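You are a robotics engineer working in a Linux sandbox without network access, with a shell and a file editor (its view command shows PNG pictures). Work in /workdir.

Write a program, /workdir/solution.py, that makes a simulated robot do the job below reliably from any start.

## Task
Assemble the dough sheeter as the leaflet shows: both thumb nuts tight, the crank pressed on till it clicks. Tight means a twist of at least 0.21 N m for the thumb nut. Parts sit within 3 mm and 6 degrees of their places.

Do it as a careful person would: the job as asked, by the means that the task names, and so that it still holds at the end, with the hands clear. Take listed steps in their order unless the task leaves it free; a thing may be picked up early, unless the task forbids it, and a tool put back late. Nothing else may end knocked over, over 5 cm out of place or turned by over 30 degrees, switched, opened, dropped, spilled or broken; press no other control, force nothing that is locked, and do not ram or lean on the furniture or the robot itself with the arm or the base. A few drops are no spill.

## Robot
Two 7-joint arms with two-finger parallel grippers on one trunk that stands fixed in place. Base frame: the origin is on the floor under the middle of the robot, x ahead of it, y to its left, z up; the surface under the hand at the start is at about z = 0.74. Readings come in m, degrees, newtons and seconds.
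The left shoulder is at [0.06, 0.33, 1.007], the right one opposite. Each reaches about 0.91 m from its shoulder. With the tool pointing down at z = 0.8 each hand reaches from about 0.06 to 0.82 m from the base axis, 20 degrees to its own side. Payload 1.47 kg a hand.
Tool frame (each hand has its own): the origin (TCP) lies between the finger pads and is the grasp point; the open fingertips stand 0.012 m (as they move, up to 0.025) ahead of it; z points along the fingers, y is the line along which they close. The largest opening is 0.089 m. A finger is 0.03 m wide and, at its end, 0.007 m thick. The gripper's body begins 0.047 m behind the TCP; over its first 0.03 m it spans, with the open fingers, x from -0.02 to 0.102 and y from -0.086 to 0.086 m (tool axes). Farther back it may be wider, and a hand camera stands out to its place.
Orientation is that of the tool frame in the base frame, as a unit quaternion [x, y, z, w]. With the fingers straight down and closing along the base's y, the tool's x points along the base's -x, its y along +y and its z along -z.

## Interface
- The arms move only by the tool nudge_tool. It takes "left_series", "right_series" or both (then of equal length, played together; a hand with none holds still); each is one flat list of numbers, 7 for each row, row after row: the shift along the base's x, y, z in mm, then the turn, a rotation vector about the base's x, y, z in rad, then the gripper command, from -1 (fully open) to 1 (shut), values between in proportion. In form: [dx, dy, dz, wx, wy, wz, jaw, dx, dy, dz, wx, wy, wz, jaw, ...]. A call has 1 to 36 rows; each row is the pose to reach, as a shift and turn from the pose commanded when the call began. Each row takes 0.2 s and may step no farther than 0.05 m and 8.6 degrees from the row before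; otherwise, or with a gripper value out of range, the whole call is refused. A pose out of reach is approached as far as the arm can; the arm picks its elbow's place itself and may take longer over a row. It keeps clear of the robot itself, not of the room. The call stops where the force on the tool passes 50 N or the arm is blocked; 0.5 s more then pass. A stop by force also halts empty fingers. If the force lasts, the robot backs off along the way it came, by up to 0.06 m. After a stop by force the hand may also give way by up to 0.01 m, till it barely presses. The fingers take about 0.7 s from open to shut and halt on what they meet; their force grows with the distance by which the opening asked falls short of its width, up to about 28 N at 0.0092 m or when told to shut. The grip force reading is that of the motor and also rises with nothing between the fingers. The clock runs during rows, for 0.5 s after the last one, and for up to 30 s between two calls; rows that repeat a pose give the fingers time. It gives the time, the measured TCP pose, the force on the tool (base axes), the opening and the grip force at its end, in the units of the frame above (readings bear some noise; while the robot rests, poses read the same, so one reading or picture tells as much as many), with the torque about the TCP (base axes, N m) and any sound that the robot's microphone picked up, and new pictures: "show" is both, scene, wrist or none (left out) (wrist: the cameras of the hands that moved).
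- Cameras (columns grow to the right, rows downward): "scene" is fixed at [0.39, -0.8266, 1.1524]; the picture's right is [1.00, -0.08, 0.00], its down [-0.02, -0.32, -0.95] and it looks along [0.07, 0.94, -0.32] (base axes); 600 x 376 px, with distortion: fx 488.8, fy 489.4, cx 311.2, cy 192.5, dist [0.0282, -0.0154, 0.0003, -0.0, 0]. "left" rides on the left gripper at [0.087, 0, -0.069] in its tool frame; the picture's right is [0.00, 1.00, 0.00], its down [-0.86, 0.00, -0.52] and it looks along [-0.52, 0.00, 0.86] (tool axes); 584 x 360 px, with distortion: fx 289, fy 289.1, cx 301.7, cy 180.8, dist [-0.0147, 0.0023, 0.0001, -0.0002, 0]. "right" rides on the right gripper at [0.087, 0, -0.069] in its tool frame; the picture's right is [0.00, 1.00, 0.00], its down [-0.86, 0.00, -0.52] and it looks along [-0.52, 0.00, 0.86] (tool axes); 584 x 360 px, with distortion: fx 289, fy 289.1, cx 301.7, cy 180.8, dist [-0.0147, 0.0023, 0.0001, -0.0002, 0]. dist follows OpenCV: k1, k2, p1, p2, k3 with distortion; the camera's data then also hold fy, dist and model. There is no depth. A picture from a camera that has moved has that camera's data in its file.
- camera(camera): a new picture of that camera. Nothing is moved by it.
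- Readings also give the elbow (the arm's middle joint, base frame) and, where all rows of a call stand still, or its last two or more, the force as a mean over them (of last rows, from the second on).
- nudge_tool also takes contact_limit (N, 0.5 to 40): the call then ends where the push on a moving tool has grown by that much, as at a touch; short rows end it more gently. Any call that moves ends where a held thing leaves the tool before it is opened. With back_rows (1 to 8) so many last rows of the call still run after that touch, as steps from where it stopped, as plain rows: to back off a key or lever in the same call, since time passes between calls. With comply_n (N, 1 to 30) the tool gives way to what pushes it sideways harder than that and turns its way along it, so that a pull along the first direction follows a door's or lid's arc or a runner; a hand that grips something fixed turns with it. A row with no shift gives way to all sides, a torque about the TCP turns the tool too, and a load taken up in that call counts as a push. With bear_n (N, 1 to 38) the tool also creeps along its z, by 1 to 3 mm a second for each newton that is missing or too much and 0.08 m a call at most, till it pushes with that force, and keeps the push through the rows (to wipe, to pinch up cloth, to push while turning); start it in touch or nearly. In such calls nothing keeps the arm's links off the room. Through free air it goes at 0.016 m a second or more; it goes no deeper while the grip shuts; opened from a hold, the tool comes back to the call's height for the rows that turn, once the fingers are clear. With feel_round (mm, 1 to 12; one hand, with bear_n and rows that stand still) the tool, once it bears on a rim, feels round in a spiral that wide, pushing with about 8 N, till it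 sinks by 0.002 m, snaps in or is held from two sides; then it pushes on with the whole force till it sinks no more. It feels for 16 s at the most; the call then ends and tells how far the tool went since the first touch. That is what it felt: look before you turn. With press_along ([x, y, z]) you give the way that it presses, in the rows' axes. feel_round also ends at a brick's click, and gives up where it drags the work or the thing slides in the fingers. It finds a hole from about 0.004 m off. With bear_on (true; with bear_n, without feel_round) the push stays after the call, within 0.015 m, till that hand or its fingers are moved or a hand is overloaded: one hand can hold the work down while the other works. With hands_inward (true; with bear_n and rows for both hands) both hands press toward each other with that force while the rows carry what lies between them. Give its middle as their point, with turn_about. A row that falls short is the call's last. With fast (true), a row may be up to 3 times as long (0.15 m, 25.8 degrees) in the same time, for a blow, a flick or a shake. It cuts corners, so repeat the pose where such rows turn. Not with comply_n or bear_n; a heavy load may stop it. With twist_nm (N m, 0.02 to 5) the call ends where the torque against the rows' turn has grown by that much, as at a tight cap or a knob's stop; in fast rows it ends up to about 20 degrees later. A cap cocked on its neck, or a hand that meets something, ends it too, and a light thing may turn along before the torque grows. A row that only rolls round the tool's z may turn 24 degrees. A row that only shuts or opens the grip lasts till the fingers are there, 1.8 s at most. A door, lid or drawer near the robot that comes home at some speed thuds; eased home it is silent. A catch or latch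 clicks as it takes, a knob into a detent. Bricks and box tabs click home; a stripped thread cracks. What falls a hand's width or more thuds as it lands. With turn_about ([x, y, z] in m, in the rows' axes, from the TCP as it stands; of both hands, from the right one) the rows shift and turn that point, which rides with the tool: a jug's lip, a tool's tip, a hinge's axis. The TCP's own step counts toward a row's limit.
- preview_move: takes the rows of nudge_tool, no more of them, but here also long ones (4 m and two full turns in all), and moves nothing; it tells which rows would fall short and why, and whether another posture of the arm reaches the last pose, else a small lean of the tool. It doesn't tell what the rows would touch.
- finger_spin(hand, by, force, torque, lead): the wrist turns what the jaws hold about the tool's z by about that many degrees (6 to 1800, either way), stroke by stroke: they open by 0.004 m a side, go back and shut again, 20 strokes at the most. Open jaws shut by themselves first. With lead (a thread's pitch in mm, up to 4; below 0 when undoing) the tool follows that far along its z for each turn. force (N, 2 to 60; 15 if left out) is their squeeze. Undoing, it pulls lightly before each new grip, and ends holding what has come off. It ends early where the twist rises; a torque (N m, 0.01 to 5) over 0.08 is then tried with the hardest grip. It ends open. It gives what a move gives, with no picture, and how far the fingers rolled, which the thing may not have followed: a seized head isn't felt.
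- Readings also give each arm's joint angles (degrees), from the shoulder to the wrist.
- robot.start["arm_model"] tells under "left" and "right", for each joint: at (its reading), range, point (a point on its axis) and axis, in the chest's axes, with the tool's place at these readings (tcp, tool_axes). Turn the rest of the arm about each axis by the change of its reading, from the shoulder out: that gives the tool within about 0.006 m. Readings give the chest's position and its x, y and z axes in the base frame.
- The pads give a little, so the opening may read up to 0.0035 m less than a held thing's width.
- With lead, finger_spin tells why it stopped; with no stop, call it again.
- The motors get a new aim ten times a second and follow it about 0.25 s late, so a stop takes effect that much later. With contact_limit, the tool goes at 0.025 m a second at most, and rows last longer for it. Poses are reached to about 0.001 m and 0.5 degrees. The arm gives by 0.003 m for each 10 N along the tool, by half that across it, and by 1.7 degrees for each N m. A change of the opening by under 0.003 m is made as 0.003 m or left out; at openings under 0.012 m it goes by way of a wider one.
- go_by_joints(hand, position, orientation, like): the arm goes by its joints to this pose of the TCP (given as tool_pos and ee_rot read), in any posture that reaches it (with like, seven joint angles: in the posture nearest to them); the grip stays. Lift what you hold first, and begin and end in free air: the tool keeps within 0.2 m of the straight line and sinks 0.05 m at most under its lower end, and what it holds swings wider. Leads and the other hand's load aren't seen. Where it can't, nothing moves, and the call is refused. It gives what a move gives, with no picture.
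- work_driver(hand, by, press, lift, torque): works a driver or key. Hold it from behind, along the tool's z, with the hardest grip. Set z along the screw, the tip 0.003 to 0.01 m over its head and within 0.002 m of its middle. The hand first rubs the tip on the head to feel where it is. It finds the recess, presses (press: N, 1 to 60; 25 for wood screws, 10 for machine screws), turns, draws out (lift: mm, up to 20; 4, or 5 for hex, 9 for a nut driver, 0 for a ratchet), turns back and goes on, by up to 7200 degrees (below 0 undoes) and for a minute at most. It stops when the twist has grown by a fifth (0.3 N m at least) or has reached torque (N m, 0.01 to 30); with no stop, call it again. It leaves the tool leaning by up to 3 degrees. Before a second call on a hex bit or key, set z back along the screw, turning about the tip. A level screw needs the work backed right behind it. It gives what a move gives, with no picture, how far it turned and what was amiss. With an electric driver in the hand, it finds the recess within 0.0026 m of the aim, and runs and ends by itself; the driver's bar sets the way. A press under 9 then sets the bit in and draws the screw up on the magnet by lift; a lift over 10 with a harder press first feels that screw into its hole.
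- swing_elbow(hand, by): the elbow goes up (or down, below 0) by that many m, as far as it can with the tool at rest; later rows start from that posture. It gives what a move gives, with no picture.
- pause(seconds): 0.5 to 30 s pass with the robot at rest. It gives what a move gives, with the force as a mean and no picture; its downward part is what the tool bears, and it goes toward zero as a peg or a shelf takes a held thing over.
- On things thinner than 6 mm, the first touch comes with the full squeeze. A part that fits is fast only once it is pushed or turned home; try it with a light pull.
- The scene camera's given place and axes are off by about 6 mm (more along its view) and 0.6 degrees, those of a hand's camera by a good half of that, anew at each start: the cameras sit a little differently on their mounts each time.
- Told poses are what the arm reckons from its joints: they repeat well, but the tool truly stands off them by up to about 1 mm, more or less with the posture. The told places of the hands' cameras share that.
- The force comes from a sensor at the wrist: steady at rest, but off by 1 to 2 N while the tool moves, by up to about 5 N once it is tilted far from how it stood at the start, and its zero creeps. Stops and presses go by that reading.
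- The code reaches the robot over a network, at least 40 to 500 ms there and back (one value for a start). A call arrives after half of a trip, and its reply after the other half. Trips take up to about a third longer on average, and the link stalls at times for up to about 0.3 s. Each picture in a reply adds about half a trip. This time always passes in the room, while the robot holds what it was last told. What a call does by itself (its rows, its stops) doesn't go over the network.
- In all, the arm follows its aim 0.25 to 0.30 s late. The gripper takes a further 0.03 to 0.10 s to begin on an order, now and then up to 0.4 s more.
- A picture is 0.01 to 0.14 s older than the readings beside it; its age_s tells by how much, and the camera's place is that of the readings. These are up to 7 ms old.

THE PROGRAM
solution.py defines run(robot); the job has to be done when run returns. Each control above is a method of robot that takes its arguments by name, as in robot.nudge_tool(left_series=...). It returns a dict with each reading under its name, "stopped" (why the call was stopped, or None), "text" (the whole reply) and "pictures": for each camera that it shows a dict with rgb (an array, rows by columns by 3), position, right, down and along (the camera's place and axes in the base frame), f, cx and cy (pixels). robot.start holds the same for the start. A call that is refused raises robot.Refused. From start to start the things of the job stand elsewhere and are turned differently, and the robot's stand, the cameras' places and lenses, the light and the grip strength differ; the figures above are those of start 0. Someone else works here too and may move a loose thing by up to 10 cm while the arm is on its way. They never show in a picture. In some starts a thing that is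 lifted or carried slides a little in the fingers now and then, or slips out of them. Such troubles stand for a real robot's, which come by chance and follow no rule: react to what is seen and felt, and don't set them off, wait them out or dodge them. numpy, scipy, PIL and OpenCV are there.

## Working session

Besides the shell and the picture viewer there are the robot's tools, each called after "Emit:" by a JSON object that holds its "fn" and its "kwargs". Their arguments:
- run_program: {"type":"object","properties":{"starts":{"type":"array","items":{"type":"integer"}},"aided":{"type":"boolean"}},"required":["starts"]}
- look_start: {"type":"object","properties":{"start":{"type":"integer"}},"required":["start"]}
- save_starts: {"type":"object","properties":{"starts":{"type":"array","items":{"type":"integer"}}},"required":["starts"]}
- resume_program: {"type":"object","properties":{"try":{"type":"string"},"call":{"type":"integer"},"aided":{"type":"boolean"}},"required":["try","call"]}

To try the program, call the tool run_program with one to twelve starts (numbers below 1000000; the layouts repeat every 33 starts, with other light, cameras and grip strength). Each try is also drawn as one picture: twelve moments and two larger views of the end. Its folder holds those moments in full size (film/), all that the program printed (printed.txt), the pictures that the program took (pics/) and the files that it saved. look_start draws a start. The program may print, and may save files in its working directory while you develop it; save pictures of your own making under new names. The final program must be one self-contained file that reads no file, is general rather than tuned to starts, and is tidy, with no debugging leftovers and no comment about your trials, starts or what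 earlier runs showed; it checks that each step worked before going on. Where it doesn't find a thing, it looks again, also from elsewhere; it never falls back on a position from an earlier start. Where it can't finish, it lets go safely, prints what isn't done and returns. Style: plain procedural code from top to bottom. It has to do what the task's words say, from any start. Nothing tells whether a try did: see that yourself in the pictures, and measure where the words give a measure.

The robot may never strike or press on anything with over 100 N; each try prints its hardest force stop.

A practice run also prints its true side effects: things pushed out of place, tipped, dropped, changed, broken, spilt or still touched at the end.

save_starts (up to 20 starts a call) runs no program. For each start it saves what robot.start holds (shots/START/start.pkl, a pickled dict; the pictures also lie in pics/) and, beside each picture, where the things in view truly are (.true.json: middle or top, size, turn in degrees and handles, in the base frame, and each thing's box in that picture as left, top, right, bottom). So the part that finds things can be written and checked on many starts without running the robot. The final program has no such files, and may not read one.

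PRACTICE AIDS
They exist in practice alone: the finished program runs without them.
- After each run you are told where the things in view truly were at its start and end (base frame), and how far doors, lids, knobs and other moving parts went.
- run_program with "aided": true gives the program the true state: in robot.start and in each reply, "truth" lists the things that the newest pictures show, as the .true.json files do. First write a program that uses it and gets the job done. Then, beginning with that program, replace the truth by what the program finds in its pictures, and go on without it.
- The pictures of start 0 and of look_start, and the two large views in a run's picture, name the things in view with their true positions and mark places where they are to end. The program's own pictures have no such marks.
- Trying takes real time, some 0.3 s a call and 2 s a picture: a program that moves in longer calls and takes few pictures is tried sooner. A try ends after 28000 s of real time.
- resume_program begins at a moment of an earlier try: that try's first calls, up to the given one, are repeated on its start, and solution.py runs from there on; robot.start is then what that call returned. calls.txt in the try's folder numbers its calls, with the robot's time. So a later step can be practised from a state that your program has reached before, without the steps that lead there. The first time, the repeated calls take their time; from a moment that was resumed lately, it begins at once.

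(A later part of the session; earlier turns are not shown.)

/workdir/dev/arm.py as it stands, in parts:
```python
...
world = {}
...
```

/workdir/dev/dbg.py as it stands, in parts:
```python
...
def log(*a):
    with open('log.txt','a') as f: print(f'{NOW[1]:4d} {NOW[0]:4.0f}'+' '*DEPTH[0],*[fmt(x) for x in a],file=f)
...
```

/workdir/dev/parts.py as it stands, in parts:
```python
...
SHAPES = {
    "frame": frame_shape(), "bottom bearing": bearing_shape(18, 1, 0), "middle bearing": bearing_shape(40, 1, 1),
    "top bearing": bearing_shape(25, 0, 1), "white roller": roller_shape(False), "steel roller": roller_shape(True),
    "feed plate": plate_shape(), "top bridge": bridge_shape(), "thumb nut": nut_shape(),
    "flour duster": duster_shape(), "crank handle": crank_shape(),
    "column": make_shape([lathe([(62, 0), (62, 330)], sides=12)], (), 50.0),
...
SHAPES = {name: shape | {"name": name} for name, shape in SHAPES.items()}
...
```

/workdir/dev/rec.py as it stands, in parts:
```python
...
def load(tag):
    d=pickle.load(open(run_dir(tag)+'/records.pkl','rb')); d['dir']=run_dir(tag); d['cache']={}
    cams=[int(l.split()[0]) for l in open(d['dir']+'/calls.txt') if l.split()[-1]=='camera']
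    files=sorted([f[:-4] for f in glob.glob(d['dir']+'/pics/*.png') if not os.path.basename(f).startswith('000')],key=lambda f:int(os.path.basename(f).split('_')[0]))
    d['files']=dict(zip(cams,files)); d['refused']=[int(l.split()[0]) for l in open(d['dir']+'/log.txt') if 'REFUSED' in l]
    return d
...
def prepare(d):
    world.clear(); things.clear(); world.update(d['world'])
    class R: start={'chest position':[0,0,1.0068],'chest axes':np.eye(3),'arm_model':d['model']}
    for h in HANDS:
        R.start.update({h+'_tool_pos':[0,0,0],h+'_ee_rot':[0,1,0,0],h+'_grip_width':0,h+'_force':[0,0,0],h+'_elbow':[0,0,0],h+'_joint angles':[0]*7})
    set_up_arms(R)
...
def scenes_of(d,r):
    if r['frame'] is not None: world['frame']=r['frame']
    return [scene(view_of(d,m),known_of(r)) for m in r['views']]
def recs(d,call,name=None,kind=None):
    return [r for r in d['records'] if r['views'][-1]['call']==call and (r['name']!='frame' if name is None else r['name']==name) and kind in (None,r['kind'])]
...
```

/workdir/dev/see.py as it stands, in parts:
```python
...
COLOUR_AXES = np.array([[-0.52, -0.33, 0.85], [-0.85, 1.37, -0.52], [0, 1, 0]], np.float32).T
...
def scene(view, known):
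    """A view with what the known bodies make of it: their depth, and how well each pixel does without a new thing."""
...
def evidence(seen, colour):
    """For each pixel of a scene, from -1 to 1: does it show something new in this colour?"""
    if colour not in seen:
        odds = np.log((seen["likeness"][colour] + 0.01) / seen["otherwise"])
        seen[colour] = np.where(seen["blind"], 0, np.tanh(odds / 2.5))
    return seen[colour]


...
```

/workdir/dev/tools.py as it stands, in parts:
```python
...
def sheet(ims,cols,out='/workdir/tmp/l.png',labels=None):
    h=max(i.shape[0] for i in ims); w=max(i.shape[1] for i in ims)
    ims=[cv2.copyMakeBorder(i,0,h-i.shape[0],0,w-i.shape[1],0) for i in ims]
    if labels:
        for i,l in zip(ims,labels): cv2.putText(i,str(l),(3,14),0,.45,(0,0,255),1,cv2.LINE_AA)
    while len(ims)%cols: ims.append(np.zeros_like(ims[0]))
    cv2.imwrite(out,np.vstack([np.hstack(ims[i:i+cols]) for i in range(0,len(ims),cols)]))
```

View /workdir/tmp/l.png

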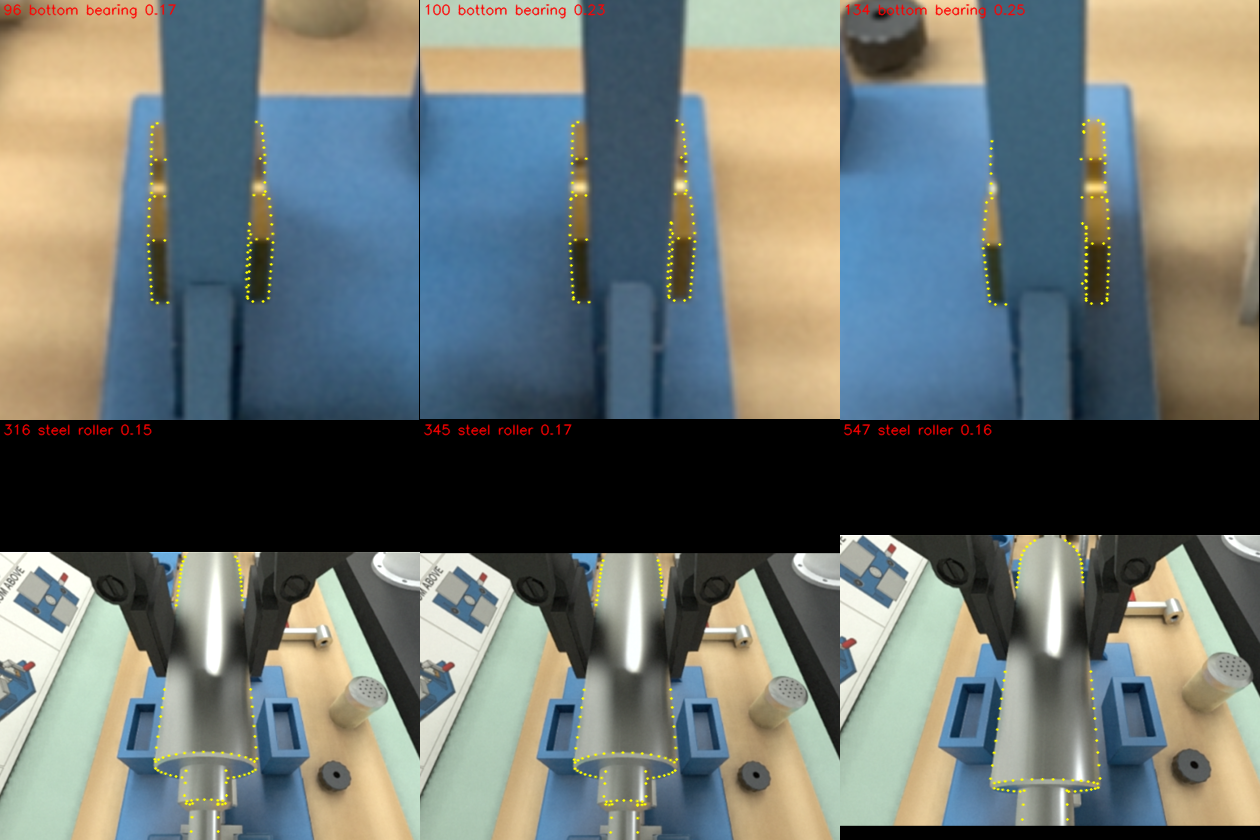

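```bash
cd /workdir/dev; export OMP_NUM_THREADS=1 OPENBLAS_NUM_THREADS=1; sed -n 757,800p ../runs/017_start67/log.txt | grep -v "refind frame" | cut -c1-210; echo ...;  sed -n 900,1040p ../runs/017_start67/log.txt | grep -v "refind frame" | cut -c1-230
```

```text
1178 1861 install: thumb nut <20.5 85.0 148.5|0 0 0>
1178 1861  inspect: thumb nut<-90.6 175.2 8.5|-0 -0 -68>s0.61
1185 1871   search thumb nut<-91.0 175.0 8.2|-0 0 149>s0.59 True err[-0.4 0.2 0.7]t0
1185 1871   refind thumb nut (1182, 1185) [-0.5 -0.1 -0.5 2.1 0.7 0.2] 0.56 err[-0.4 0.3 0.5]t0
1185 1871  =inspect True
1185 1871  plan thumb nut<-91.0 175.0 8.2|-0 0 149>s0.59 <20.5 85.0 148.5|0 0 0> -> (right c0.0 grip(w27 c0.0 tip[-0.0 0.0 -5.6] z[0.0 0.0 -1.0]) tool<-91.0 175.0 27.4|167 67 0> spot=None)
1185 1871  pick_up: right thumb nut<-91.0 175.0 8.2|-0 0 149>s0.59 <-91.0 175.0 8.2|0 -0 -136> grip(w27 c0.0 tip[-0.0 0.0 -5.6] z[0.0 0.0 -1.0])
1192 1896   refind thumb nut (1192) [0.4 0.1 -0.0 0.0 -0.0 -0.0] 0.58 err[0.1 0.3 0.6]t0
1195 1901   jaws right 0 -> 27.90 F [0.3 -0.3 0.6]
1196 1902  =pick_up True
1196 1902  put_in: right <20.5 85.0 148.5|0 0 0>
1196 1902   choose_goal right <20.5 85.0 148.5|0 0 0> -> (<20.5 85.0 148.5|-0 -0 120>, 0.00)
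1200 1908   refind thumb nut (1200) [-0.1 0.0 -0.2 -0.5 -0.3 0.0] 0.62 err[-0.1 0.0 0.0]t1
1202 1911   refind thumb nut (1202) [-0.0 0.0 -0.0 -0.3 -0.2 0.0] 0.61 err[-0.2 0.1 -0.4]t1
1202 1911   line_up right <20.5 85.0 148.5|0 0 0> -> (<20.7 85.0 167.5|-156 90 1>, 0.00)
1204 1915  =put_in True
1204 1915  finish: right thumb nut<-90.6 175.1 8.2|0 -0 -136>s0.59 <20.5 85.0 148.5|0 0 0>
1205 1916   jaws right 35.20 -> 35.60 F [0.4 -0.2 0.2]
1210 1921   refind thumb nut (1210) [-0.1 1.6 -10.1 -0.2 -0.7 0.8] 0.50 err[-0.3 1.4 -2.2]t0
1213 1926   refind thumb nut (1210, 1213) [0.3 -0.0 -8.4 -2.4 -2.6 2.4] 0.51 err[0.1 -0.3 -0.6]t0
1213 1926   see_in_seat right thumb nut<20.5 85.0 148.5|0 0 0>s0.59 <20.5 85.0 148.5|0 0 0> -> <20.8 85.0 140.1|-2 -3 2>
1213 1926  =finish False
1213 1926  inspect: thumb nut<20.8 85.0 140.1|-2 -3 2>s0.59
1223 1945   search thumb nut<20.7 85.4 140.6|1 -1 148>s0.52 False err[-0.0 0.2 -0.1]t0
1223 1945   refind thumb nut (1220, 1223) [-0.0 0.3 0.5 1.5 1.8 -0.0] 0.51 err[0.1 0.0 -0.1]t0
1223 1945  =inspect True
1223 1945  plan thumb nut<20.7 85.4 140.6|1 -1 148>s0.52 <20.5 85.0 148.5|0 0 0> -> (left c-0.4 grip(w27 c0.0 tip[-0.0 0.0 -7.6] z[0.0 0.0 -1.0]) tool<20.9 85.2 157.8|-165 71 2> spot=None)
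1223 1945  pick_up: left thumb nut<20.7 85.4 140.6|1 -1 148>s0.52 <20.7 85.4 140.6|1 -1 133> grip(w27 c0.0 tip[-0.0 0.0 -7.6] z[0.0 0.0 -1.0])
1227 1960   refind thumb nut (1227) [0.2 0.2 0.0 -0.0 -0.0 -0.0] 0.53 err[0.1 0.4 -0.1]t0
1230 1965   jaws left 0 -> 27.60 F [0.7 0.7 0.2]
1231 1967  =pick_up True
1231 1967  put_in: left <20.5 85.0 148.5|0 0 0>
1231 1967   choose_goal left <20.5 85.0 148.5|0 0 0> -> (<20.5 85.0 148.5|-0 -0 120>, 0.00)
1234 1969   refind thumb nut (1234) [-0.8 1.7 -2.0 0.8 0.4 0.0] 0.63 err[-0.8 2.5 -1.2]t1
1236 1972   refind thumb nut (1236) [-0.0 -0.0 -0.0 0.0 0.0 0.0] 0.59 err[-1.0 2.2 -2.4]t2
1236 1972   line_up left <20.5 85.0 148.5|0 0 0> -> (<21.4 83.4 167.4|155 -90 1>, 0.00)
1238 1975  =put_in True
1238 1975  finish: left thumb nut<20.8 85.7 140.6|1 -1 133>s0.52 <20.5 85.0 148.5|0 0 0>
...
1367 2210  =pick_up True
1367 2210  put_in: left <20.5 85.0 148.5|0 0 0>
1367 2210   choose_goal left <20.5 85.0 148.5|0 0 0> -> (<20.5 85.0 148.5|-0 -0 120>, 0.00)
1370 2213   refind thumb nut (1370) [-0.9 2.0 -3.1 -1.7 -0.9 0.0] 0.61 err[-0.8 2.8 -2.0]t4
1370 2213   choose_goal left <20.5 85.0 148.5|0 0 0> -> (<20.5 85.0 148.5|-0 0 -105>, 0.00)
1373 2219   refind thumb nut (1373) [1.0 2.6 2.9 4.6 -1.5 0.0] 0.64 err[-0.5 0.5 1.0]t2
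1373 2219   choose_goal left <20.5 85.0 148.5|0 0 0> -> (<20.5 85.0 148.5|-0 0 -105>, 0.00)
1377 2223   refind thumb nut (1377) [0.1 0.3 0.2 0.1 0.0 -0.0] 0.62 err[0.3 1.0 1.3]t3
1379 2226   refind thumb nut (1379) [0.0 0.0 0.0 0.0 0.0 0.0] 0.58 err[0.4 1.1 1.2]t3
1379 2226   line_up left <20.5 85.0 148.5|0 0 0> -> (<21.2 86.5 167.3|139 107 -8>, 0.00)
1381 2230   >>  stopped in row 4 (left hand): TOUCH; the commanded pose now lies on the row's line, as far along as the tool got left at [26.5 85.4 165.5] F [2.0 0.9 0.6] w 27.20
1381 2230  =put_in True
1381 2230  finish: left thumb nut<18.0 107.5 140.5|3 -3 63>s0.57 <20.5 85.0 148.5|0 0 0>
1382 2231   jaws left 35.20 -> 35.20 F [1.4 0.9 0.1]
1387 2236   refind thumb nut (1387) [-0.5 0.3 -0.5 0.8 -0.2 -0.0] 0.45 err[-1.1 1.2 2.3]t0
1387 2236   see_in_seat left thumb nut<20.0 84.9 148.5|0 -0 -1>s0.57 <20.5 85.0 148.5|0 0 0> -> <20.0 85.3 148.0|1 -0 -0>
1387 2236   tighten: thumb nut<20.0 84.9 148.5|0 -0 -1>s0.57
1394 2309    >> finger_spin fingers rolled: 1050.0 | strokes: 7 left at [24.2 83.9 166.4] F [1.2 0.9 -0.1] w 42.00
1395 2369    >> finger_spin fingers rolled: 900.0 | strokes: 6 left at [22.7 83.9 163.8] F [1.3 0.7 -0.2] w 42.00
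1396 2404    >> finger_spin fingers rolled: 231.0 | strokes: 4 | stopped: the twist at the wrist rose to the torque asked for left at [24.1 83.7 163.2] F [1.3 0.7 -0.2] w 42.40
1397 2405    jaws left 40 -> 39.30 F [1.2 0.7 0.0]
1401 2409    refind thumb nut (1401) [-3.3 -2.6 7.3 -2.4 -3.8 -2.9] 0.35 err[0.5 -1.2 7.7]t0
1404 2414    refind thumb nut (1401, 1404) [0.1 -1.6 6.7 2.2 -4.7 1.1] 0.23 err[-0.2 -0.8 7.0]t0
1404 2414    see_in_seat left thumb nut<20.2 85.1 140.0|0 -0 -2>s0.57 <20.5 85.0 140.0|0 0 0> -> <20.6 83.4 146.7|2 -5 1>
1411 2436    >> finger_spin fingers rolled: 1.0 | strokes: 2 | stopped: the twist at the wrist rose to the torque asked for left at [20.9 84.5 165.9] F [1.1 0.7 -0.1] w 41.60
1412 2437    jaws left 40 -> 41.60 F [1.2 0.7 -0.1]
1416 2441    refind thumb nut (1416) [0.0 -0.0 -0.2 0.1 -0.0 0.0] 0.48 err[-0.2 0.8 0.2]t0
1416 2441    see_in_seat left thumb nut<20.5 85.0 140.0|0 -0 -0>s0.57 <20.5 85.0 140.0|0 0 0> -> <20.5 85.0 139.8|0 -0 0>
1416 2441   =tighten True
1416 2441  =finish True
1416 2441 =install True
1416 2441 install: thumb nut <-20.5 -85.0 148.5|0 0 0>
1416 2441  inspect: thumb nut<-141.1 138.7 8.6|-0 0 -120>s0.63
1423 2452   search thumb nut<-141.3 138.6 8.1|-0 -0 -30>s0.60 True err[0.2 0.3 0.5]t0
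1423 2452   refind thumb nut (1420, 1423) [-0.2 -0.2 -0.5 -0.3 0.1 -0.1] 0.59 err[0.2 0.3 0.5]t0
1423 2452  =inspect True
1423 2452  plan thumb nut<-141.3 138.6 8.1|-0 -0 -30>s0.60 <-20.5 -85.0 148.5|0 0 0> -> (right c0.0 grip(w27 c0.0 tip[-0.0 0.0 -5.6] z[0.0 0.0 -1.0]) tool<-141.3 138.6 27.3|166 69 -0> spot=None)
1423 2452  pick_up: right thumb nut<-141.3 138.6 8.1|-0 -0 -30>s0.60 <-141.3 138.6 8.1|-0 -0 -135> grip(w27 c0.0 tip[-0.0 0.0 -5.6] z[0.0 0.0 -1.0])
1430 2474   refind thumb nut (1430) [0.2 -0.3 0.0 0.0 -0.0 0.0] 0.56 err[0.4 0.0 0.5]t0
1433 2480   jaws right 0 -> 27.60 F [0.7 0.0 0.4]
1434 2481  =pick_up True
1434 2481  put_in: right <-20.5 -85.0 148.5|0 0 0>
1434 2481   choose_goal right <-20.5 -85.0 148.5|0 0 0> -> (<-20.5 -85.0 148.5|-0 -0 120>, 0.00)
1438 2487   refind thumb nut (1438) [-0.1 -0.1 -0.1 -0.7 -0.4 0.0] 0.59 err[-0.3 -0.4 0.6]t0
1440 2490   refind thumb nut (1440) [-0.0 -0.0 0.0 -0.4 -0.3 -0.0] 0.58 err[0.1 -0.4 0.4]t1
1440 2490   line_up right <-20.5 -85.0 148.5|0 0 0> -> (<-19.8 -85.4 167.4|-155 90 2>, 0.00)
1442 2493   >>  stopped in row 4 (right hand): TOUCH; the commanded pose now lies on the row's line, as far along as the tool got right at [-20.5 -85.3 173.0] F [0.4 -0.1 0.2] w 27.60
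1444 2495   choose_goal right <-20.5 -85.0 148.5|0 0 0> -> (<-20.5 -85.0 148.5|-0 0 -90>, 0.00)
1447 2501   refind thumb nut (1447) [0.0 0.0 0.2 1.1 -0.0 0.0] 0.64 err[0.1 0.5 0.0]t2
1449 2504   refind thumb nut (1449) [-0.0 0.2 0.2 0.3 -0.0 -0.0] 0.63 err[0.3 0.4 0.8]t2
1449 2504   line_up right <-20.5 -85.0 148.5|0 0 0> -> (<-20.6 -84.7 167.2|126 126 -3>, 0.00)
1451 2508   >>  stopped in row 4 (right hand): TOUCH; the commanded pose now lies on the row's line, as far along as the tool got right at [-20.3 -84.9 165.1] F [1.5 0.4 0.7] w 27.60
1451 2508  =put_in True
1451 2508  finish: right thumb nut<-140.2 139.2 8.1|0 -0 -135>s0.60 <-20.5 -85.0 148.5|0 0 0>
1452 2509   jaws right 35.20 -> 35.60 F [0.6 0.0 0.3]
1457 2514   refind thumb nut (1457) [-0.1 0.2 -0.7 0.5 0.2 0.0] 0.53 err[-0.9 0.9 2.0]t0
1457 2514   see_in_seat right thumb nut<-20.6 -84.9 148.5|0 -0 -0>s0.60 <-20.5 -85.0 148.5|0 0 0> -> <-20.6 -84.8 147.8|0 0 0>
1457 2514   tighten: thumb nut<-20.6 -84.9 148.5|0 -0 -0>s0.60
1464 2587    >> finger_spin fingers rolled: 1060.0 | strokes: 7 right at [-20.0 -85.5 165.9] F [0.5 0.1 0.2] w 42.00
1465 2648    >> finger_spin fingers rolled: 900.0 | strokes: 6 right at [-20.7 -85.7 164.3] F [0.7 0.1 -0.1] w 42.00
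1466 2682    >> finger_spin fingers rolled: 193.0 | strokes: 4 | stopped: the twist at the wrist rose to the torque asked for right at [-20.2 -85.2 163.8] F [0.6 -0.1 0.0] w 42.40
1467 2683    jaws right 40 -> 39.30 F [0.7 0.0 -0.1]
1471 2687    refind thumb nut (1471) [-0.0 0.3 -0.5 0.1 -0.1 -0.0] 0.54 err[0.2 0.8 -0.2]t0
1471 2687    see_in_seat right thumb nut<-20.5 -84.9 140.0|-0 0 0>s0.60 <-20.5 -85.0 140.0|0 0 0> -> <-20.5 -84.7 139.5|0 -0 -0>
1471 2687   =tighten True
1471 2687  =finish True
1471 2687 =install True
1471 2687 install: crank handle <0.0 -104.5 98.0|0 0 0>
1471 2687  inspect: crank handle<-149.5 -150.3 10.3|0 -90 0>s0.47
1479 2697   search crank handle<-149.5 -149.7 10.7|-0 -90 -0>s0.41 True err[-0.2 0.6 0.1]t90
1479 2697   refind crank handle (1475, 1479) [0.2 0.7 0.7 1.2 -0.4 -0.7] 0.41 err[-0.2 0.6 -0.0]t90
1479 2697  =inspect True
1479 2697  plan crank handle<-149.5 -149.7 10.7|-0 -90 -0>s0.41 <0.0 -104.5 98.0|0 0 0> -> (right c3.0 grip(w10 c0.6 tip[-3.9 -17.4 -26.5] z[-1.0 0.0 0.3]) tool<-116.6 -167.2 30.8|-178 0 24> spot=None)
1479 2697  pick_up: right crank handle<-149.5 -149.7 10.7|-0 -90 -0>s0.41 <-149.5 -149.7 10.7|-0 -90 -0> grip(w10 c0.6 tip[-3.9 -17.4 -26.5] z[-1.0 0.0 0.3])
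1483 2707   refind crank handle (1483) [-0.3 -0.8 0.0 -0.2 -0.1 0.5] 0.56 err[-0.2 0.1 0.3]t90
1486 2713   jaws right 0 -> 11.20 F [0.6 -0.1 0.4]
1487 2714  =pick_up True
1487 2714  put_in: right <0.0 -104.5 98.0|0 0 0>
1487 2714   choose_goal right <0.0 -104.5 98.0|0 0 0> -> (<-0.0 -104.5 98.0|-0 -105 0>, -0.00)
1490 2717   refind crank handle (1490) [-0.2 -0.2 -0.3 0.2 0.7 -0.2] 0.62 err[-0.7 -0.2 -0.4]t90
1492 2720   refind crank handle (1492) [-0.1 -0.1 -0.1 0.0 0.1 -0.0] 0.65 err[-1.1 -0.5 -0.3]t90
1492 2720   line_up right <0.0 -104.5 98.0|0 0 0> -> (<27.4 -121.9 126.8|180 -0 1>, -0.00)
1494 2724   >>  stopped in row 6 (right hand): TOUCH; the commanded pose now lies on the row's line, as far along as the tool got right at [27.4 -123.6 126.0] F [0.3 -1.7 -0.7] w 11.20
1494 2724  =put_in True
1494 2724  finish: right crank handle<-149.7 -150.7 10.7|0 -90 0>s0.41 <0.0 -104.5 98.0|0 0 0>
1497 2731   >>  stopped in row 1 (left hand): TOUCH; the commanded pose now lies on the row's line, as far along as the tool got left at [0.3 121.4 155.4] F [1.2 0.3 0.7] w 0.00
1497 2731   travel left <-0.0 121.5 140.3|127 -127 -0> -> False
1497 2731   press_crank:
1498 2735    >>  heard: snap right at [28.7 -115.7 125.7] F [0.1 -15.0 1.9] w 11.20
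1499 2736   =press_crank True
1500 2738   jaws right 18.20 -> 17.90 F [0.6 -0.3 -0.1]
1508 2748   refind crank handle (1508) [-1.4 -6.7 -1.1 -0.7 5.2 1.2] 0.37 err[-1.7 -5.3 -0.6]t90
1511 2753   refind crank handle (1508, 1511) [0.6 -7.6 1.0 -0.0 5.6 0.7] 0.25 err[-0.3 -5.8 1.1]t90
1511 2753   see_in_seat right crank handle<-0.7 -109.3 98.0|-0 0 0>s0.41 <0.0 -104.5 98.0|0 0 0> -> <0.6 -112.1 99.0|-0 6 1>
1511 2753  =finish False
1511 2753  inspect: crank handle<0.6 -112.1 99.0|-0 6 1>s0.41
1517 2762   search crank handle<-51.0 -99.4 36.4|6 -112 -18>s0.18 False err[-27.0 3.7 -33.0]t90
1517 2762   refind crank handle (1514, 1517) [0.4 6.6 -1.5 -0.2 -0.7 -1.4] 0.38 err[-0.4 0.7 -0.3]t90
1520 2768   search crank handle<0.8 -105.7 97.2|-0 5 -1>s0.37 False err[-0.5 0.7 -0.7]t90
1520 2768   refind crank handle (1514, 1517, 1520) [-0.1 6.5 -1.7 -0.0 -0.1 -0.5] 0.39 err[-0.6 0.7 -0.6]t90
1520 2768  =inspect True
1520 2768  plan crank handle<0.8 -105.7 97.2|-0 5 -1>s0.37 <0.0 -104.5 98.0|0 0 0> -> None
1520 2768  move_aside: flour duster<-153.0 -49.5 28.3|-0 0 154>s0.48
1520 2768   inspect: flour duster<-153.0 -49.5 28.3|-0 0 154>s0.48
1527 2780    search flour duster<-152.3 -43.8 28.4|-0 0 -85>s0.50 False err[-0.7 -0.1 0.8]t0
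1527 2780    refind flour duster (1524, 1527) [0.6 5.7 0.1 0.0 0.5 -7.1] 0.48 err[-0.7 -0.1 0.8]t0
1527 2780   =inspect True
1527 2780   plan flour duster<-152.3 -43.8 28.4|-0 0 -85>s0.50 None -> (right c22.6 grip(w37 c0.1 tip[-0.0 0.0 -12.1] z[0.0 0.0 -1.0]) tool<-152.2 -43.8 40.4|7 -179 0> spot=<-140.0 210.0 28.5|-0 -0 -60>)
1527 2780   pick_up: right flour duster<-152.3 -43.8 28.4|-0 0 -85>s0.50 <-152.3 -43.8 28.4|-1 -0 -175> grip(w37 c0.1 tip[-0.0 0.0 -12.1] z[0.0 0.0 -1.0])
1531 2816    refind flour duster (1531) [-0.0 0.0 -0.1 -0.0 0.0 0.2] 0.51 err[-0.7 -0.1 0.7]t0
1534 2821    jaws right 0 -> 36.40 F [0.7 0.1 0.1]
1535 2823   =pick_up True
1535 2823   set_down: right <-140.0 210.0 28.5|-0 -0 -60>
1540 2834    refind flour duster (1540) [-0.1 0.1 -0.5 0.6 0.2 -0.0] 0.44 err[-0.3 0.8 -0.3]t1
1542 2838    >>  stopped in row 7 (right hand): TOUCH; the commanded pose now lies on the row's line, as far along as the tool got right at [-139.7 210.8 40.3] F [0.8 0.2 0.3] w 36.40
1543 2839    jaws right 45.00 -> 45.20 F [0.8 -0.1 0.3]
1545 2842   =set_down None
1545 2842  =move_aside None
1545 2842  inspect: crank handle<0.8 -105.7 97.2|-0 5 -1>s0.37
1551 2852   search crank handle<-50.1 -106.8 9.9|0 -125 1>s0.24 False err[-25.8 0.1 -44.2]t90
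```

```bash
cd /workdir/dev; export OMP_NUM_THREADS=1 OPENBLAS_NUM_THREADS=1; grep "refind frame" ../runs/017_start67/log.txt | tail -52 | cut -c1-100; python3 rec.py 17_67 1508:frame 1511:frame 1490:frame 1508 1511 322 1401 1404 1210
```

```text
1094 1764   refind frame (1094) [0.3 -3.1 -0.8 0.1 0.1 0.7] 0.53 
1096 1767   refind frame (1096) [-0.6 15.9 -0.7 -0.0 -0.0 0.0] 0.13 
1103 1774   refind frame (1103) [-2.6 3.4 -0.9 0.1 -0.0 -0.7] 0.26 
1105 1777   refind frame (1105) [-6.9 -25.1 -0.8 0.2 -0.1 0.4] 0.53 
1107 1780   refind frame (1107) [-7.9 -6.3 -1.7 -0.1 0.0 -2.4] 0.11 
1109 1782   refind frame (1109) [-7.2 7.8 -1.5 0.1 -0.0 -1.2] -0.18 
1134 1809   refind frame (1134) [-0.1 8.3 -1.9 -0.1 0.0 0.1] 0.45 
1136 1812   refind frame (1136) [2.5 18.2 -0.9 0.0 0.0 0.4] 0.39 
1138 1815   refind frame (1138) [1.3 -5.9 -0.5 -0.1 -0.0 -0.6] 0.23 
1140 1817   refind frame (1140) [0.0 13.1 -0.8 0.0 0.0 -0.6] 0.17 
1178 1861   refind frame (1178) [0.5 -22.7 -1.8 -0.1 0.1 -0.5] 0.19 
1200 1908   refind frame (1200) [0.1 -10.2 -2.6 0.1 0.1 -0.4] -0.14 
1202 1911   refind frame (1202) [0.3 -16.5 -0.9 -0.0 -0.0 0.8] 0.01 
1210 1921   refind frame (1210) [3.1 -30.3 1.4 -0.0 -0.1 0.6] 0.02 
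1213 1926   refind frame (1213) [0.6 -20.9 -1.2 0.0 -0.0 0.1] 0.05 
1234 1969   refind frame (1234) [7.5 -16.6 -0.9 -0.0 -0.1 -0.4] 0.07 
1236 1972   refind frame (1236) [-10.0 -12.4 -3.2 -0.1 -0.0 1.0] 0.12 
1244 1982   refind frame (1244) [1.2 -13.8 -0.8 0.0 -0.1 0.5] -0.05 
1247 1987   refind frame (1247) [-11.5 -13.7 -1.6 0.0 -0.0 -1.1] 0.22 
1266 2029   refind frame (1266) [3.5 -19.4 0.7 -0.1 -0.1 -0.0] 0.02 
1268 2032   refind frame (1268) [6.2 -25.6 0.1 0.1 -0.1 0.2] 0.17 
1276 2042   refind frame (1276) [-0.2 -15.5 0.3 0.2 -0.1 1.1] -0.03 
1279 2046   refind frame (1279) [-10.9 -14.0 -1.4 0.1 0.1 -0.7] 0.20 
1296 2080   refind frame (1296) [2.1 -16.6 -1.0 0.1 0.1 -1.7] 0.00 
1298 2083   refind frame (1298) [2.2 -17.8 0.5 -0.1 -0.0 2.0] 0.02 
1306 2093   refind frame (1306) [-0.4 -12.3 0.0 0.0 -0.2 -0.5] -0.00 
1309 2098   refind frame (1309) [4.0 -23.8 -1.0 0.0 -0.1 1.2] 0.16 
1326 2129   refind frame (1326) [2.7 -18.9 0.3 0.1 0.1 -0.1] -0.03 
1328 2132   refind frame (1328) [-12.8 -12.9 1.6 -0.0 0.0 -0.2] -0.02 
1336 2142   refind frame (1336) [-0.1 -11.9 0.5 -0.0 -0.0 0.3] -0.04 
1339 2147   refind frame (1339) [3.3 -21.5 -2.3 0.3 0.1 -0.7] 0.23 
1370 2213   refind frame (1370) [5.0 -16.3 -1.4 0.1 -0.1 -2.3] 0.13 
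1373 2219   refind frame (1373) [2.3 -22.4 0.2 0.0 0.0 -0.4] 0.46 
1377 2223   refind frame (1377) [1.4 -6.7 -1.3 0.0 0.2 1.2] 0.51 
1379 2226   refind frame (1379) [0.4 0.3 0.4 0.1 0.1 0.1] 0.45 
1387 2236   refind frame (1387) [3.0 -0.5 -1.3 0.0 -0.1 1.6] 0.48 
1391 2243    refind frame (1391) [0.7 0.5 -1.6 0.2 -0.0 0.5] 0.28 
1401 2409    refind frame (1401) [6.4 0.3 -1.5 -0.0 -0.0 0.7] 0.46 
1404 2414    refind frame (1404) [-2.7 -1.3 -0.4 0.1 0.1 1.5] 0.54 
1408 2420    refind frame (1408) [-0.3 0.8 -1.5 -0.1 0.1 -0.4] 0.49 
1416 2441    refind frame (1416) [-0.2 -0.2 -0.1 -0.0 -0.0 0.0] 0.46 
1438 2487   refind frame (1438) [0.3 -0.4 -0.1 0.0 -0.0 0.1] 0.55 
1440 2490   refind frame (1440) [0.4 -0.5 -0.2 -0.0 0.0 0.1] 0.66 
1447 2501   refind frame (1447) [-2.1 -0.4 -1.5 0.3 -0.0 1.8] 0.35 
1449 2504   refind frame (1449) [5.2 -2.1 -1.5 0.1 -0.1 0.6] 0.26 
1457 2514   refind frame (1457) [-0.5 -0.4 -2.3 0.2 0.0 0.7] 0.50 
1461 2520    refind frame (1461) [0.4 -0.8 0.1 0.0 0.0 -0.0] 0.47 
1471 2687    refind frame (1471) [0.1 -0.7 0.1 -0.0 -0.0 -0.1] 0.35 
1490 2717   refind frame (1490) [-0.0 0.6 -1.0 0.0 0.0 -0.1] 0.56 
1492 2720   refind frame (1492) [1.0 -0.4 0.1 0.0 -0.0 -0.2] 0.45 
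1508 2748   refind frame (1508) [1.3 5.8 -0.5 0.0 0.0 -0.2] 0.59 
1511 2753   refind frame (1511) [-0.3 1.3 0.1 -0.0 0.0 -0.1] 0.64 
```

View /workdir/tmp/l.png

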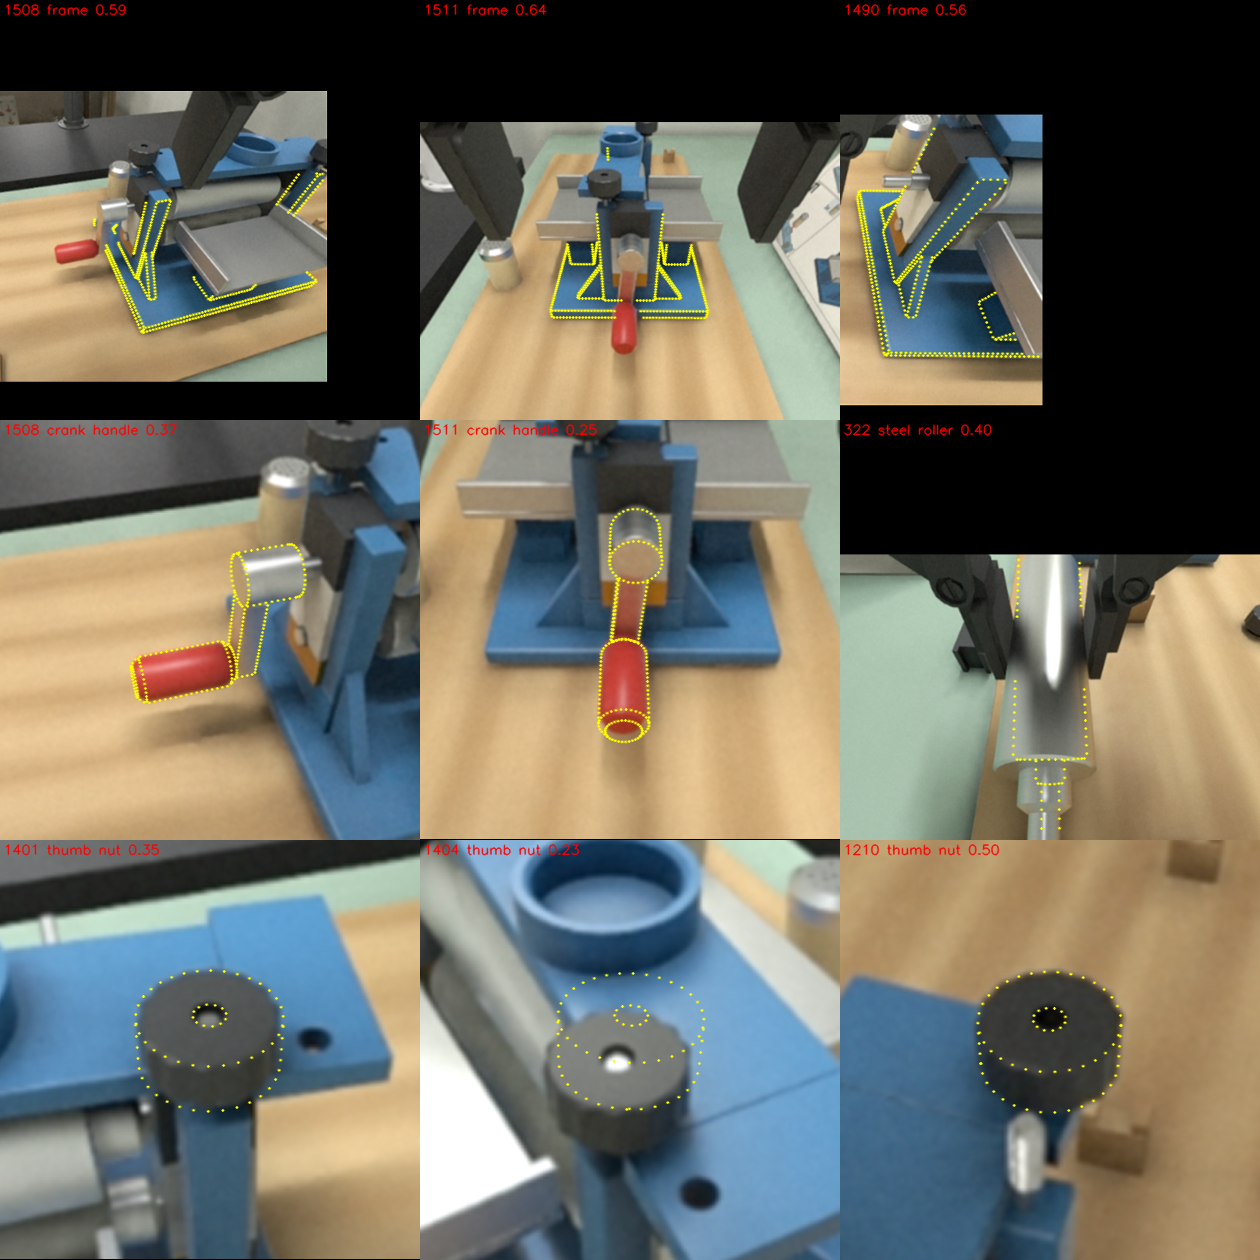

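```bash
cd /workdir/runs; cat 017_start67/printed.txt | cut -c1-300 | head -20; grep -n "left the tool\|drop_stale\|straighten\|travel\|look_at" 017_start67/log.txt | cut -c1-170 | head -60; echo; grep -n "left the tool\|drop_stale\|straighten\|travel\|look_at" 017_start66/log.txt | cut -c1-170; tail -3 017_start66/log.txt | cut -c1-200
```

```text
Not done: crank handle, flour duster
14:  71  138   drop_stale (view68, view71) bottom bearing<-138.4 151.0 8.1|0 -0 -86>s0.60 -> (crank handle)
43: 111  212   drop_stale (view108, view111) bottom bearing<-134.7 399.7 8.4|-0 0 49>s0.56 -> (middle bearing)
208: 349  624   >>  stopped in row 15 (left hand): the held thing left the tool; the commanded pose is now the measured one left at [89.4 289.6 101.2] F [-0.2 0.2 0.0] w 
209: 349  624   travel left <89.9 289.2 71.9|-127 -127 -0> -> False
266: 428  752   >>  heard: thud | stopped in row 9 (left hand): the held thing left the tool; the commanded pose is now the measured one left at [34.7 113.4 194.1] F [-0.
267: 428  752   travel left <-0.0 0.1 179.3|127 127 0> -> False
1005:1497 2731   travel left <-0.0 121.5 140.3|127 -127 -0> -> False
1081:1618 3042    straighten right -> None
1088:1629 3062   straighten right -> None
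1130:1700 3257    straighten right -> None
1137:1711 3278   straighten right -> None
1225:1867 3696    straighten right -> None
1232:1878 3717 straighten right -> None

14:  72  133   drop_stale (view69, view72) bottom bearing<-129.9 155.0 8.7|0 0 49>s0.59 -> (steel roller)
104: 213  379   >>  stopped in row 3 (right hand): the held thing left the tool; the commanded pose is now the measured one right at [21.4 -87.9 141.1] F [0.1 0.4 -0.1] w
109: 220  388   drop_stale (view217, view220) bottom bearing<-0.5 -86.1 66.3|0 2 180>s0.42 -> (top bearing)
114: 224  402   >>  stopped in row 3 (right hand): the held thing left the tool; the commanded pose is now the measured one right at [-5.6 -84.4 168.4] F [0.3 0.2 -0.3] w
115: 224  402   travel right <-5.0 -84.7 124.3|-1 -180 2> -> False
131: 245  438   travel right <-6.4 -85.5 127.9|-1 -180 1> -> False
 260  461  =pick_up False
 260  461 =install False
 263  467 END real 418.77 cpu 81.42
```

```bash
cd /workdir/runs; sed -n 124,168p 017_start67/log.txt | cut -c1-200; sed -n 386,441p 017_start67/log.txt | cut -c1-200
```

```text
 206  375 install: middle bearing <0.0 85.0 78.0|0 0 0>
 206  375  hunt: middle bearing
 219  391   find 2 -> (crank handle<-149.6 -150.3 10.3|0 -90 0>s0.47)
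 235  414   find 1 -> (middle bearing<-201.6 266.0 4.7|123 8 -123>s0.49)
 235  414  =hunt True
 235  414  inspect: middle bearing<-201.6 266.0 4.7|123 8 -123>s0.49
 243  429   search middle bearing<-202.8 266.2 5.8|118 9 -129>s0.63 False err[-2.0 -0.4 1.6]t90
 243  429   refind middle bearing (239, 243) [-0.1 0.3 0.2 0.4 0.9 -0.2] 0.59 err[-0.9 -0.4 0.7]t90
 243  429  =inspect True
 243  429  plan middle bearing<-202.8 266.2 5.8|118 9 -129>s0.63 <0.0 85.0 78.0|0 0 0> -> (left c9.0 grip(w23 c0.6 tip[-3.5 0.0 -2.0] z[-0.9 0.0 -0.5]) tool<-191.0 267.4 23.1|170 12 -53> spot=<-10.0 -
 243  429  pick_up: left middle bearing<-202.8 266.2 5.8|118 9 -129>s0.63 <-202.8 266.2 5.8|-128 -7 -118> grip(w23 c0.6 tip[-3.5 0.0 -2.0] z[-0.9 0.0 -0.5])
 248  446   refind middle bearing (248) [0.3 0.5 0.1 -0.1 -0.1 -0.4] 0.32 err[-1.7 0.1 1.7]t90
 251  451   jaws left 0 -> 23.10 F [1.2 -0.4 0.2]
 252  452  =pick_up True
 252  452  set_down: left <-10.0 -220.0 20.0|-0 -0 30>
 256  462   refind middle bearing (256) [-2.8 -1.8 2.3 -1.1 2.2 0.0] 0.50 err[1.1 0.4 0.6]t178
 258  466   >>  stopped in row 7 (left hand): TOUCH; the commanded pose now lies on the row's line, as far along as the tool got left at [8.6 -209.4 29.5] F [1.9 0.0 -0.2] w 22.70
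 259  467   jaws left 31.00 -> 31.20 F [1.7 -0.1 -0.3]
 261  469  =set_down None
 261  469  inspect: middle bearing<-9.9 -220.2 20.7|0 0 30>s0.63
 270  487   search middle bearing<-10.8 -220.9 19.4|46 -174 0>s0.57 True err[0.2 -0.5 -0.2]t180
 270  487   refind middle bearing (267, 270) [-0.9 -0.8 -1.3 -0.1 -0.2 -0.3] 0.57 err[0.2 -0.5 -0.2]t180
 270  487  =inspect True
 270  487  plan middle bearing<-10.8 -220.9 19.4|46 -174 0>s0.57 <0.0 85.0 78.0|0 0 0> -> (left c1.1 grip(w23 c0.2 tip[0.0 0.0 -10.0] z[0.0 0.0 -1.0]) tool<-10.8 -220.9 34.3|46 -174 0> spot=None)
 270  487  pick_up: left middle bearing<-10.8 -220.9 19.4|46 -174 0>s0.57 <-10.8 -220.9 19.4|-0 -0 -150> grip(w23 c0.2 tip[0.0 0.0 -10.0] z[0.0 0.0 -1.0])
 277  505   refind middle bearing (277) [0.0 0.4 0.5 0.1 0.0 0.3] 0.55 err[0.2 -0.1 0.2]t180
 280  510   jaws left 0 -> 23.10 F [0.0 0.2 -0.1]
 281  512  =pick_up True
 281  512  put_in: left <0.0 85.0 78.0|0 0 0>
 281  512   choose_goal left <0.0 85.0 78.0|0 0 0> -> (<0.0 85.0 78.0|0 0 0>, 12.55)
 284  518   refind middle bearing (284) [0.4 0.2 0.6 -0.1 -0.2 0.1] 0.50 err[0.5 0.4 0.7]t180
 284  518   refind frame (284) [0.1 0.7 0.7 0.1 0.0 0.1] 0.70 
 286  520   refind middle bearing (286) [0.1 0.0 0.1 0.0 0.1 -0.0] 0.46 err[0.2 0.2 1.1]t180
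 286  520   refind frame (286) [0.6 0.4 0.6 0.1 -0.0 0.1] 0.70 
 286  520   line_up left <0.0 85.0 78.0|0 0 0> -> (<-0.3 85.0 92.9|-180 -0 0>, 12.55)
 288  526  =put_in True
 288  526  finish: left middle bearing<-11.0 -220.7 19.8|-0 0 -150>s0.57 <0.0 85.0 78.0|0 0 0>
 289  527   jaws left 31.00 -> 30.40 F [0.0 0.1 0.1]
 295  534   refind frame (295) [0.5 0.0 0.2 0.0 -0.1 0.1] 0.65 
 295  534   refind middle bearing (295) [0.6 -0.2 0.6 -0.5 2.7 -0.7] 0.22 err[0.5 0.4 1.2]t180
 298  539   refind frame (298) [-0.1 -0.5 0.4 -0.0 0.0 0.1] 0.69 
 298  539   refind middle bearing (295, 298) [0.3 -0.1 -0.4 -0.3 0.1 -0.6] 0.36 err[0.3 0.4 0.2]t180
 298  539   see_in_seat left middle bearing<-0.0 85.1 78.0|0 -0 -0>s0.57 <0.0 85.0 78.0|0 0 0> -> <0.3 84.9 77.6|-0 0 -1>
 298  539  =finish True
 298  539 =install True
 586 1017 install: top bearing <0.0 85.0 110.7|0 0 0>
 586 1017  inspect: top bearing<-170.9 315.8 12.5|-0 -0 -90>s0.50
 593 1029   search top bearing<-170.7 316.0 12.5|-0 0 90>s0.59 True err[0.1 0.3 0.4]t0
 593 1029   refind top bearing (590, 593) [0.2 0.1 0.1 0.2 0.0 0.0] 0.59 err[0.1 0.3 0.4]t0
 593 1029  =inspect True
 593 1029  plan top bearing<-170.7 316.0 12.5|-0 0 90>s0.59 <0.0 85.0 110.7|0 0 0> -> (left c7.4 grip(w34 c1.0 tip[0.0 2.0 -3.5] z[0.0 0.5 -0.9]) tool<-160.5 316.0 30.2|174 0 -47> spot=<-10.0 -240.0 1
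 593 1029  pick_up: left top bearing<-170.7 316.0 12.5|-0 0 90>s0.59 <-170.7 316.0 12.5|-0 0 90> grip(w34 c1.0 tip[0.0 2.0 -3.5] z[0.0 0.5 -0.9])
 598 1040   refind top bearing (598) [0.4 -0.0 -0.1 0.0 0.0 -0.1] 0.48 err[0.5 0.2 0.3]t0
 601 1045   jaws left 0 -> 34.10 F [1.1 0.1 0.2]
 602 1047  =pick_up True
 602 1047  set_down: left <-10.0 -240.0 12.5|-0 -0 -90>
 607 1058   refind top bearing (607) [-0.0 -0.1 -0.1 0.0 0.1 0.0] 0.54 err[-0.2 0.6 0.0]t0
 609 1062   >>  stopped in row 7 (left hand): TOUCH; the commanded pose now lies on the row's line, as far along as the tool got left at [-18.8 -240.6 30.2] F [-0.8 1.0 -0.1] w 34.10
 610 1064   jaws left 42.00 -> 42.40 F [-0.9 1.1 -0.5]
 612 1066  =set_down None
 612 1066  inspect: top bearing<-8.9 -240.6 12.7|0 -0 -90>s0.59
 623 1087   search top bearing<-8.7 -241.0 11.8|-0 -0 -90>s0.58 True err[0.4 -0.3 -0.8]t0
 623 1087   refind top bearing (620, 623) [0.2 -0.3 -0.9 -0.3 0.4 0.3] 0.58 err[0.4 -0.3 -0.8]t0
 623 1087  =inspect True
 623 1087  plan top bearing<-8.7 -241.0 11.8|-0 -0 -90>s0.58 <0.0 85.0 110.7|0 0 0> -> (left c1.3 grip(w23 c0.8 tip[0.0 0.0 -6.0] z[0.0 0.0 -1.0]) tool<-8.7 -240.9 30.8|127 -127 0> spot=None)
 623 1087  pick_up: left top bearing<-8.7 -241.0 11.8|-0 -0 -90>s0.58 <-8.7 -241.0 11.8|-0 -0 -90> grip(w23 c0.8 tip[0.0 0.0 -6.0] z[0.0 0.0 -1.0])
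 630 1102   refind top bearing (630) [0.1 0.8 0.3 0.0 -0.1 0.4] 0.62 err[0.5 0.5 -0.5]t0
 633 1108   jaws left 0 -> 22.70 F [0.3 0.4 0.1]
 634 1109  =pick_up True
 634 1109  put_in: left <0.0 85.0 110.7|0 0 0>
 634 1109   choose_goal left <0.0 85.0 110.7|0 0 0> -> (<0.0 85.0 110.7|0 0 0>, 1.65)
 637 1113   refind top bearing (637) [0.1 0.1 0.3 0.0 -0.1 -0.1] 0.55 err[-0.5 0.3 0.6]t0
 637 1113   refind frame (637) [0.7 0.2 0.5 0.1 0.0 0.1] 0.71 
 639 1116   refind top bearing (639) [0.2 0.0 0.2 0.0 0.1 0.0] 0.53 err[0.0 0.2 0.3]t0
 639 1116   refind frame (639) [0.5 0.1 0.7 0.0 0.0 -0.0] 0.70 
 639 1116   line_up left <0.0 85.0 110.7|0 0 0> -> (<0.2 84.9 129.7|180 0 -0>, 1.65)
 641 1120   >>  stopped in row 7 (left hand): TOUCH; the commanded pose now lies on the row's line, as far along as the tool got left at [-0.1 84.9 130.4] F [0.3 1.0 0.3] w 22.70
 641 1120  =put_in True
 641 1120  finish: left top bearing<-8.8 -240.2 12.1|-0 -0 -89>s0.58 <0.0 85.0 110.7|0 0 0>
 642 1122   jaws left 31.00 -> 30.40 F [0.5 2.5 0.8]
 647 1126   refind frame (647) [1.0 0.3 0.8 0.0 -0.0 0.0] 0.62 
 647 1126   refind top bearing (647) [-0.3 -0.0 -0.2 0.3 0.1 -0.0] 0.42 err[-0.7 0.6 0.1]t0
 647 1126   see_in_seat left top bearing<-0.1 85.0 110.7|0 -0 -0>s0.58 <0.0 85.0 110.7|0 0 0> -> <-0.3 85.0 110.5|0 0 -0>
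 647 1126  =finish True
 647 1126 =install True
 647 1126 move_aside: thumb nut<-117.0 27.9 7.7|0 -0 -178>s0.61
 647 1126  inspect: thumb nut<-117.0 27.9 7.7|0 -0 -178>s0.61
 654 1136   search thumb nut<-116.8 27.9 8.5|-0 -0 -63>s0.63 True err[0.0 0.3 0.9]t0
 654 1136   refind thumb nut (651, 654) [0.2 0.0 0.7 0.4 -0.3 0.2] 0.62 err[0.0 0.4 0.8]t0
 654 1136  =inspect True
 654 1136  plan thumb nut<-116.8 27.9 8.5|-0 -0 -63>s0.63 None -> (right c22.6 grip(w27 c0.0 tip[-0.0 0.0 -5.6] z[0.0 0.0 -1.0]) tool<-116.8 27.9 27.7|28 178 -0> spot=<-140.0 140.0 8.5|-0 -0 -120>)
 654 1136  pick_up: right thumb nut<-116.8 27.9 8.5|-0 -0 -63>s0.63 <-116.8 27.9 8.5|-0 -0 -18> grip(w27 c0.0 tip[-0.0 0.0 -5.6] z[0.0 0.0 -1.0])
 660 1171   refind thumb nut (660) [-0.5 0.2 -0.1 -0.0 0.0 -0.1] 0.55 err[-0.5 0.5 0.8]t0
 663 1176   jaws right 0 -> 27.60 F [0.1 -0.2 0.5]
 664 1178  =pick_up True
 664 1178  set_down: right <-140.0 140.0 8.5|-0 -0 -120>
 668 1185   refind thumb nut (668) [0.1 0.1 -0.2 1.7 -1.0 0.0] 0.62 err[-0.1 0.3 0.5]t0
 670 1188   >>  stopped in row 7 (right hand): TOUCH; the commanded pose now lies on the row's line, as far along as the tool got right at [-140.0 140.4 28.2] F [0.3 -0.3 0.4] w 27.60
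 671 1190   jaws right 35.20 -> 34.80 F [0.2 -0.5 0.0]
 673 1192  =set_down None
 673 1192 =move_aside None
```

```bash
cd /workdir/dev; export OMP_NUM_THREADS=1 OPENBLAS_NUM_THREADS=1; cat > r1.py <<'E'
from rec import *
d=load('17_67'); prepare(d)
F=[];ims=[]
for call in (316,318,345,347,547,322):
    r=recs(d,call,'steel roller')[-1]; T=r['start'] if call==322 else r['pose']
    s=scenes_of(d,r)[0]; s2=scene(s,[(SHAPES['steel roller'],T)])
    m=(s2['depth']<2000)&~s['covered']; m=cv2.erode(m.astype(np.uint8),np.ones((3,3)))>0
    f=np.log(s['image']+4)@COLOUR_AXES-world['wood',s['hand']]
    e=evidence(s,'steel'); F.append(f[m&(e<0)]); print(call,m.sum(),e[m].mean(),(e[m]<0).mean())
    ims.append(cv2.resize(((e*m+1)*127).astype(np.uint8),None,fx=.7,fy=.7)[::-1,::-1,None].repeat(3,2))
F=np.vstack(F)
from scipy.cluster.vq import kmeans2
c,l=kmeans2(F*(10,25,3),6,minit='++',seed=1)
for k in range(6): print(round((l==k).mean(),2),F[l==k].mean(0).round(2),F[l==k].std(0).round(3))
sheet(ims,3)
E
python3 r1.py
```

```text
316 28032 0.12310011 0.4879780251141553
318 28086 0.051311765 0.5490635904009115
345 28099 0.1295419 0.4822235666749706
347 28151 0.047779538 0.5525913821889098
547 31794 0.11563351 0.5211989683588099
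322 28032 0.46981567 0.17183932648401826
0.25 [ 0.33  0.03 -1.11] [0.026 0.019 0.266]
0.03 [ 0.03  0.01 -0.5 ] [0.082 0.023 0.176]
0.13 [0.37 0.   0.22] [0.031 0.016 0.195]
0.54 [ 0.34  0.03 -0.46] [0.028 0.025 0.184]
0.03 [ 0.64  0.06 -0.66] [0.078 0.031 0.107]
0.02 [ 0.82  0.14 -0.77] [0.06  0.04  0.047]
```

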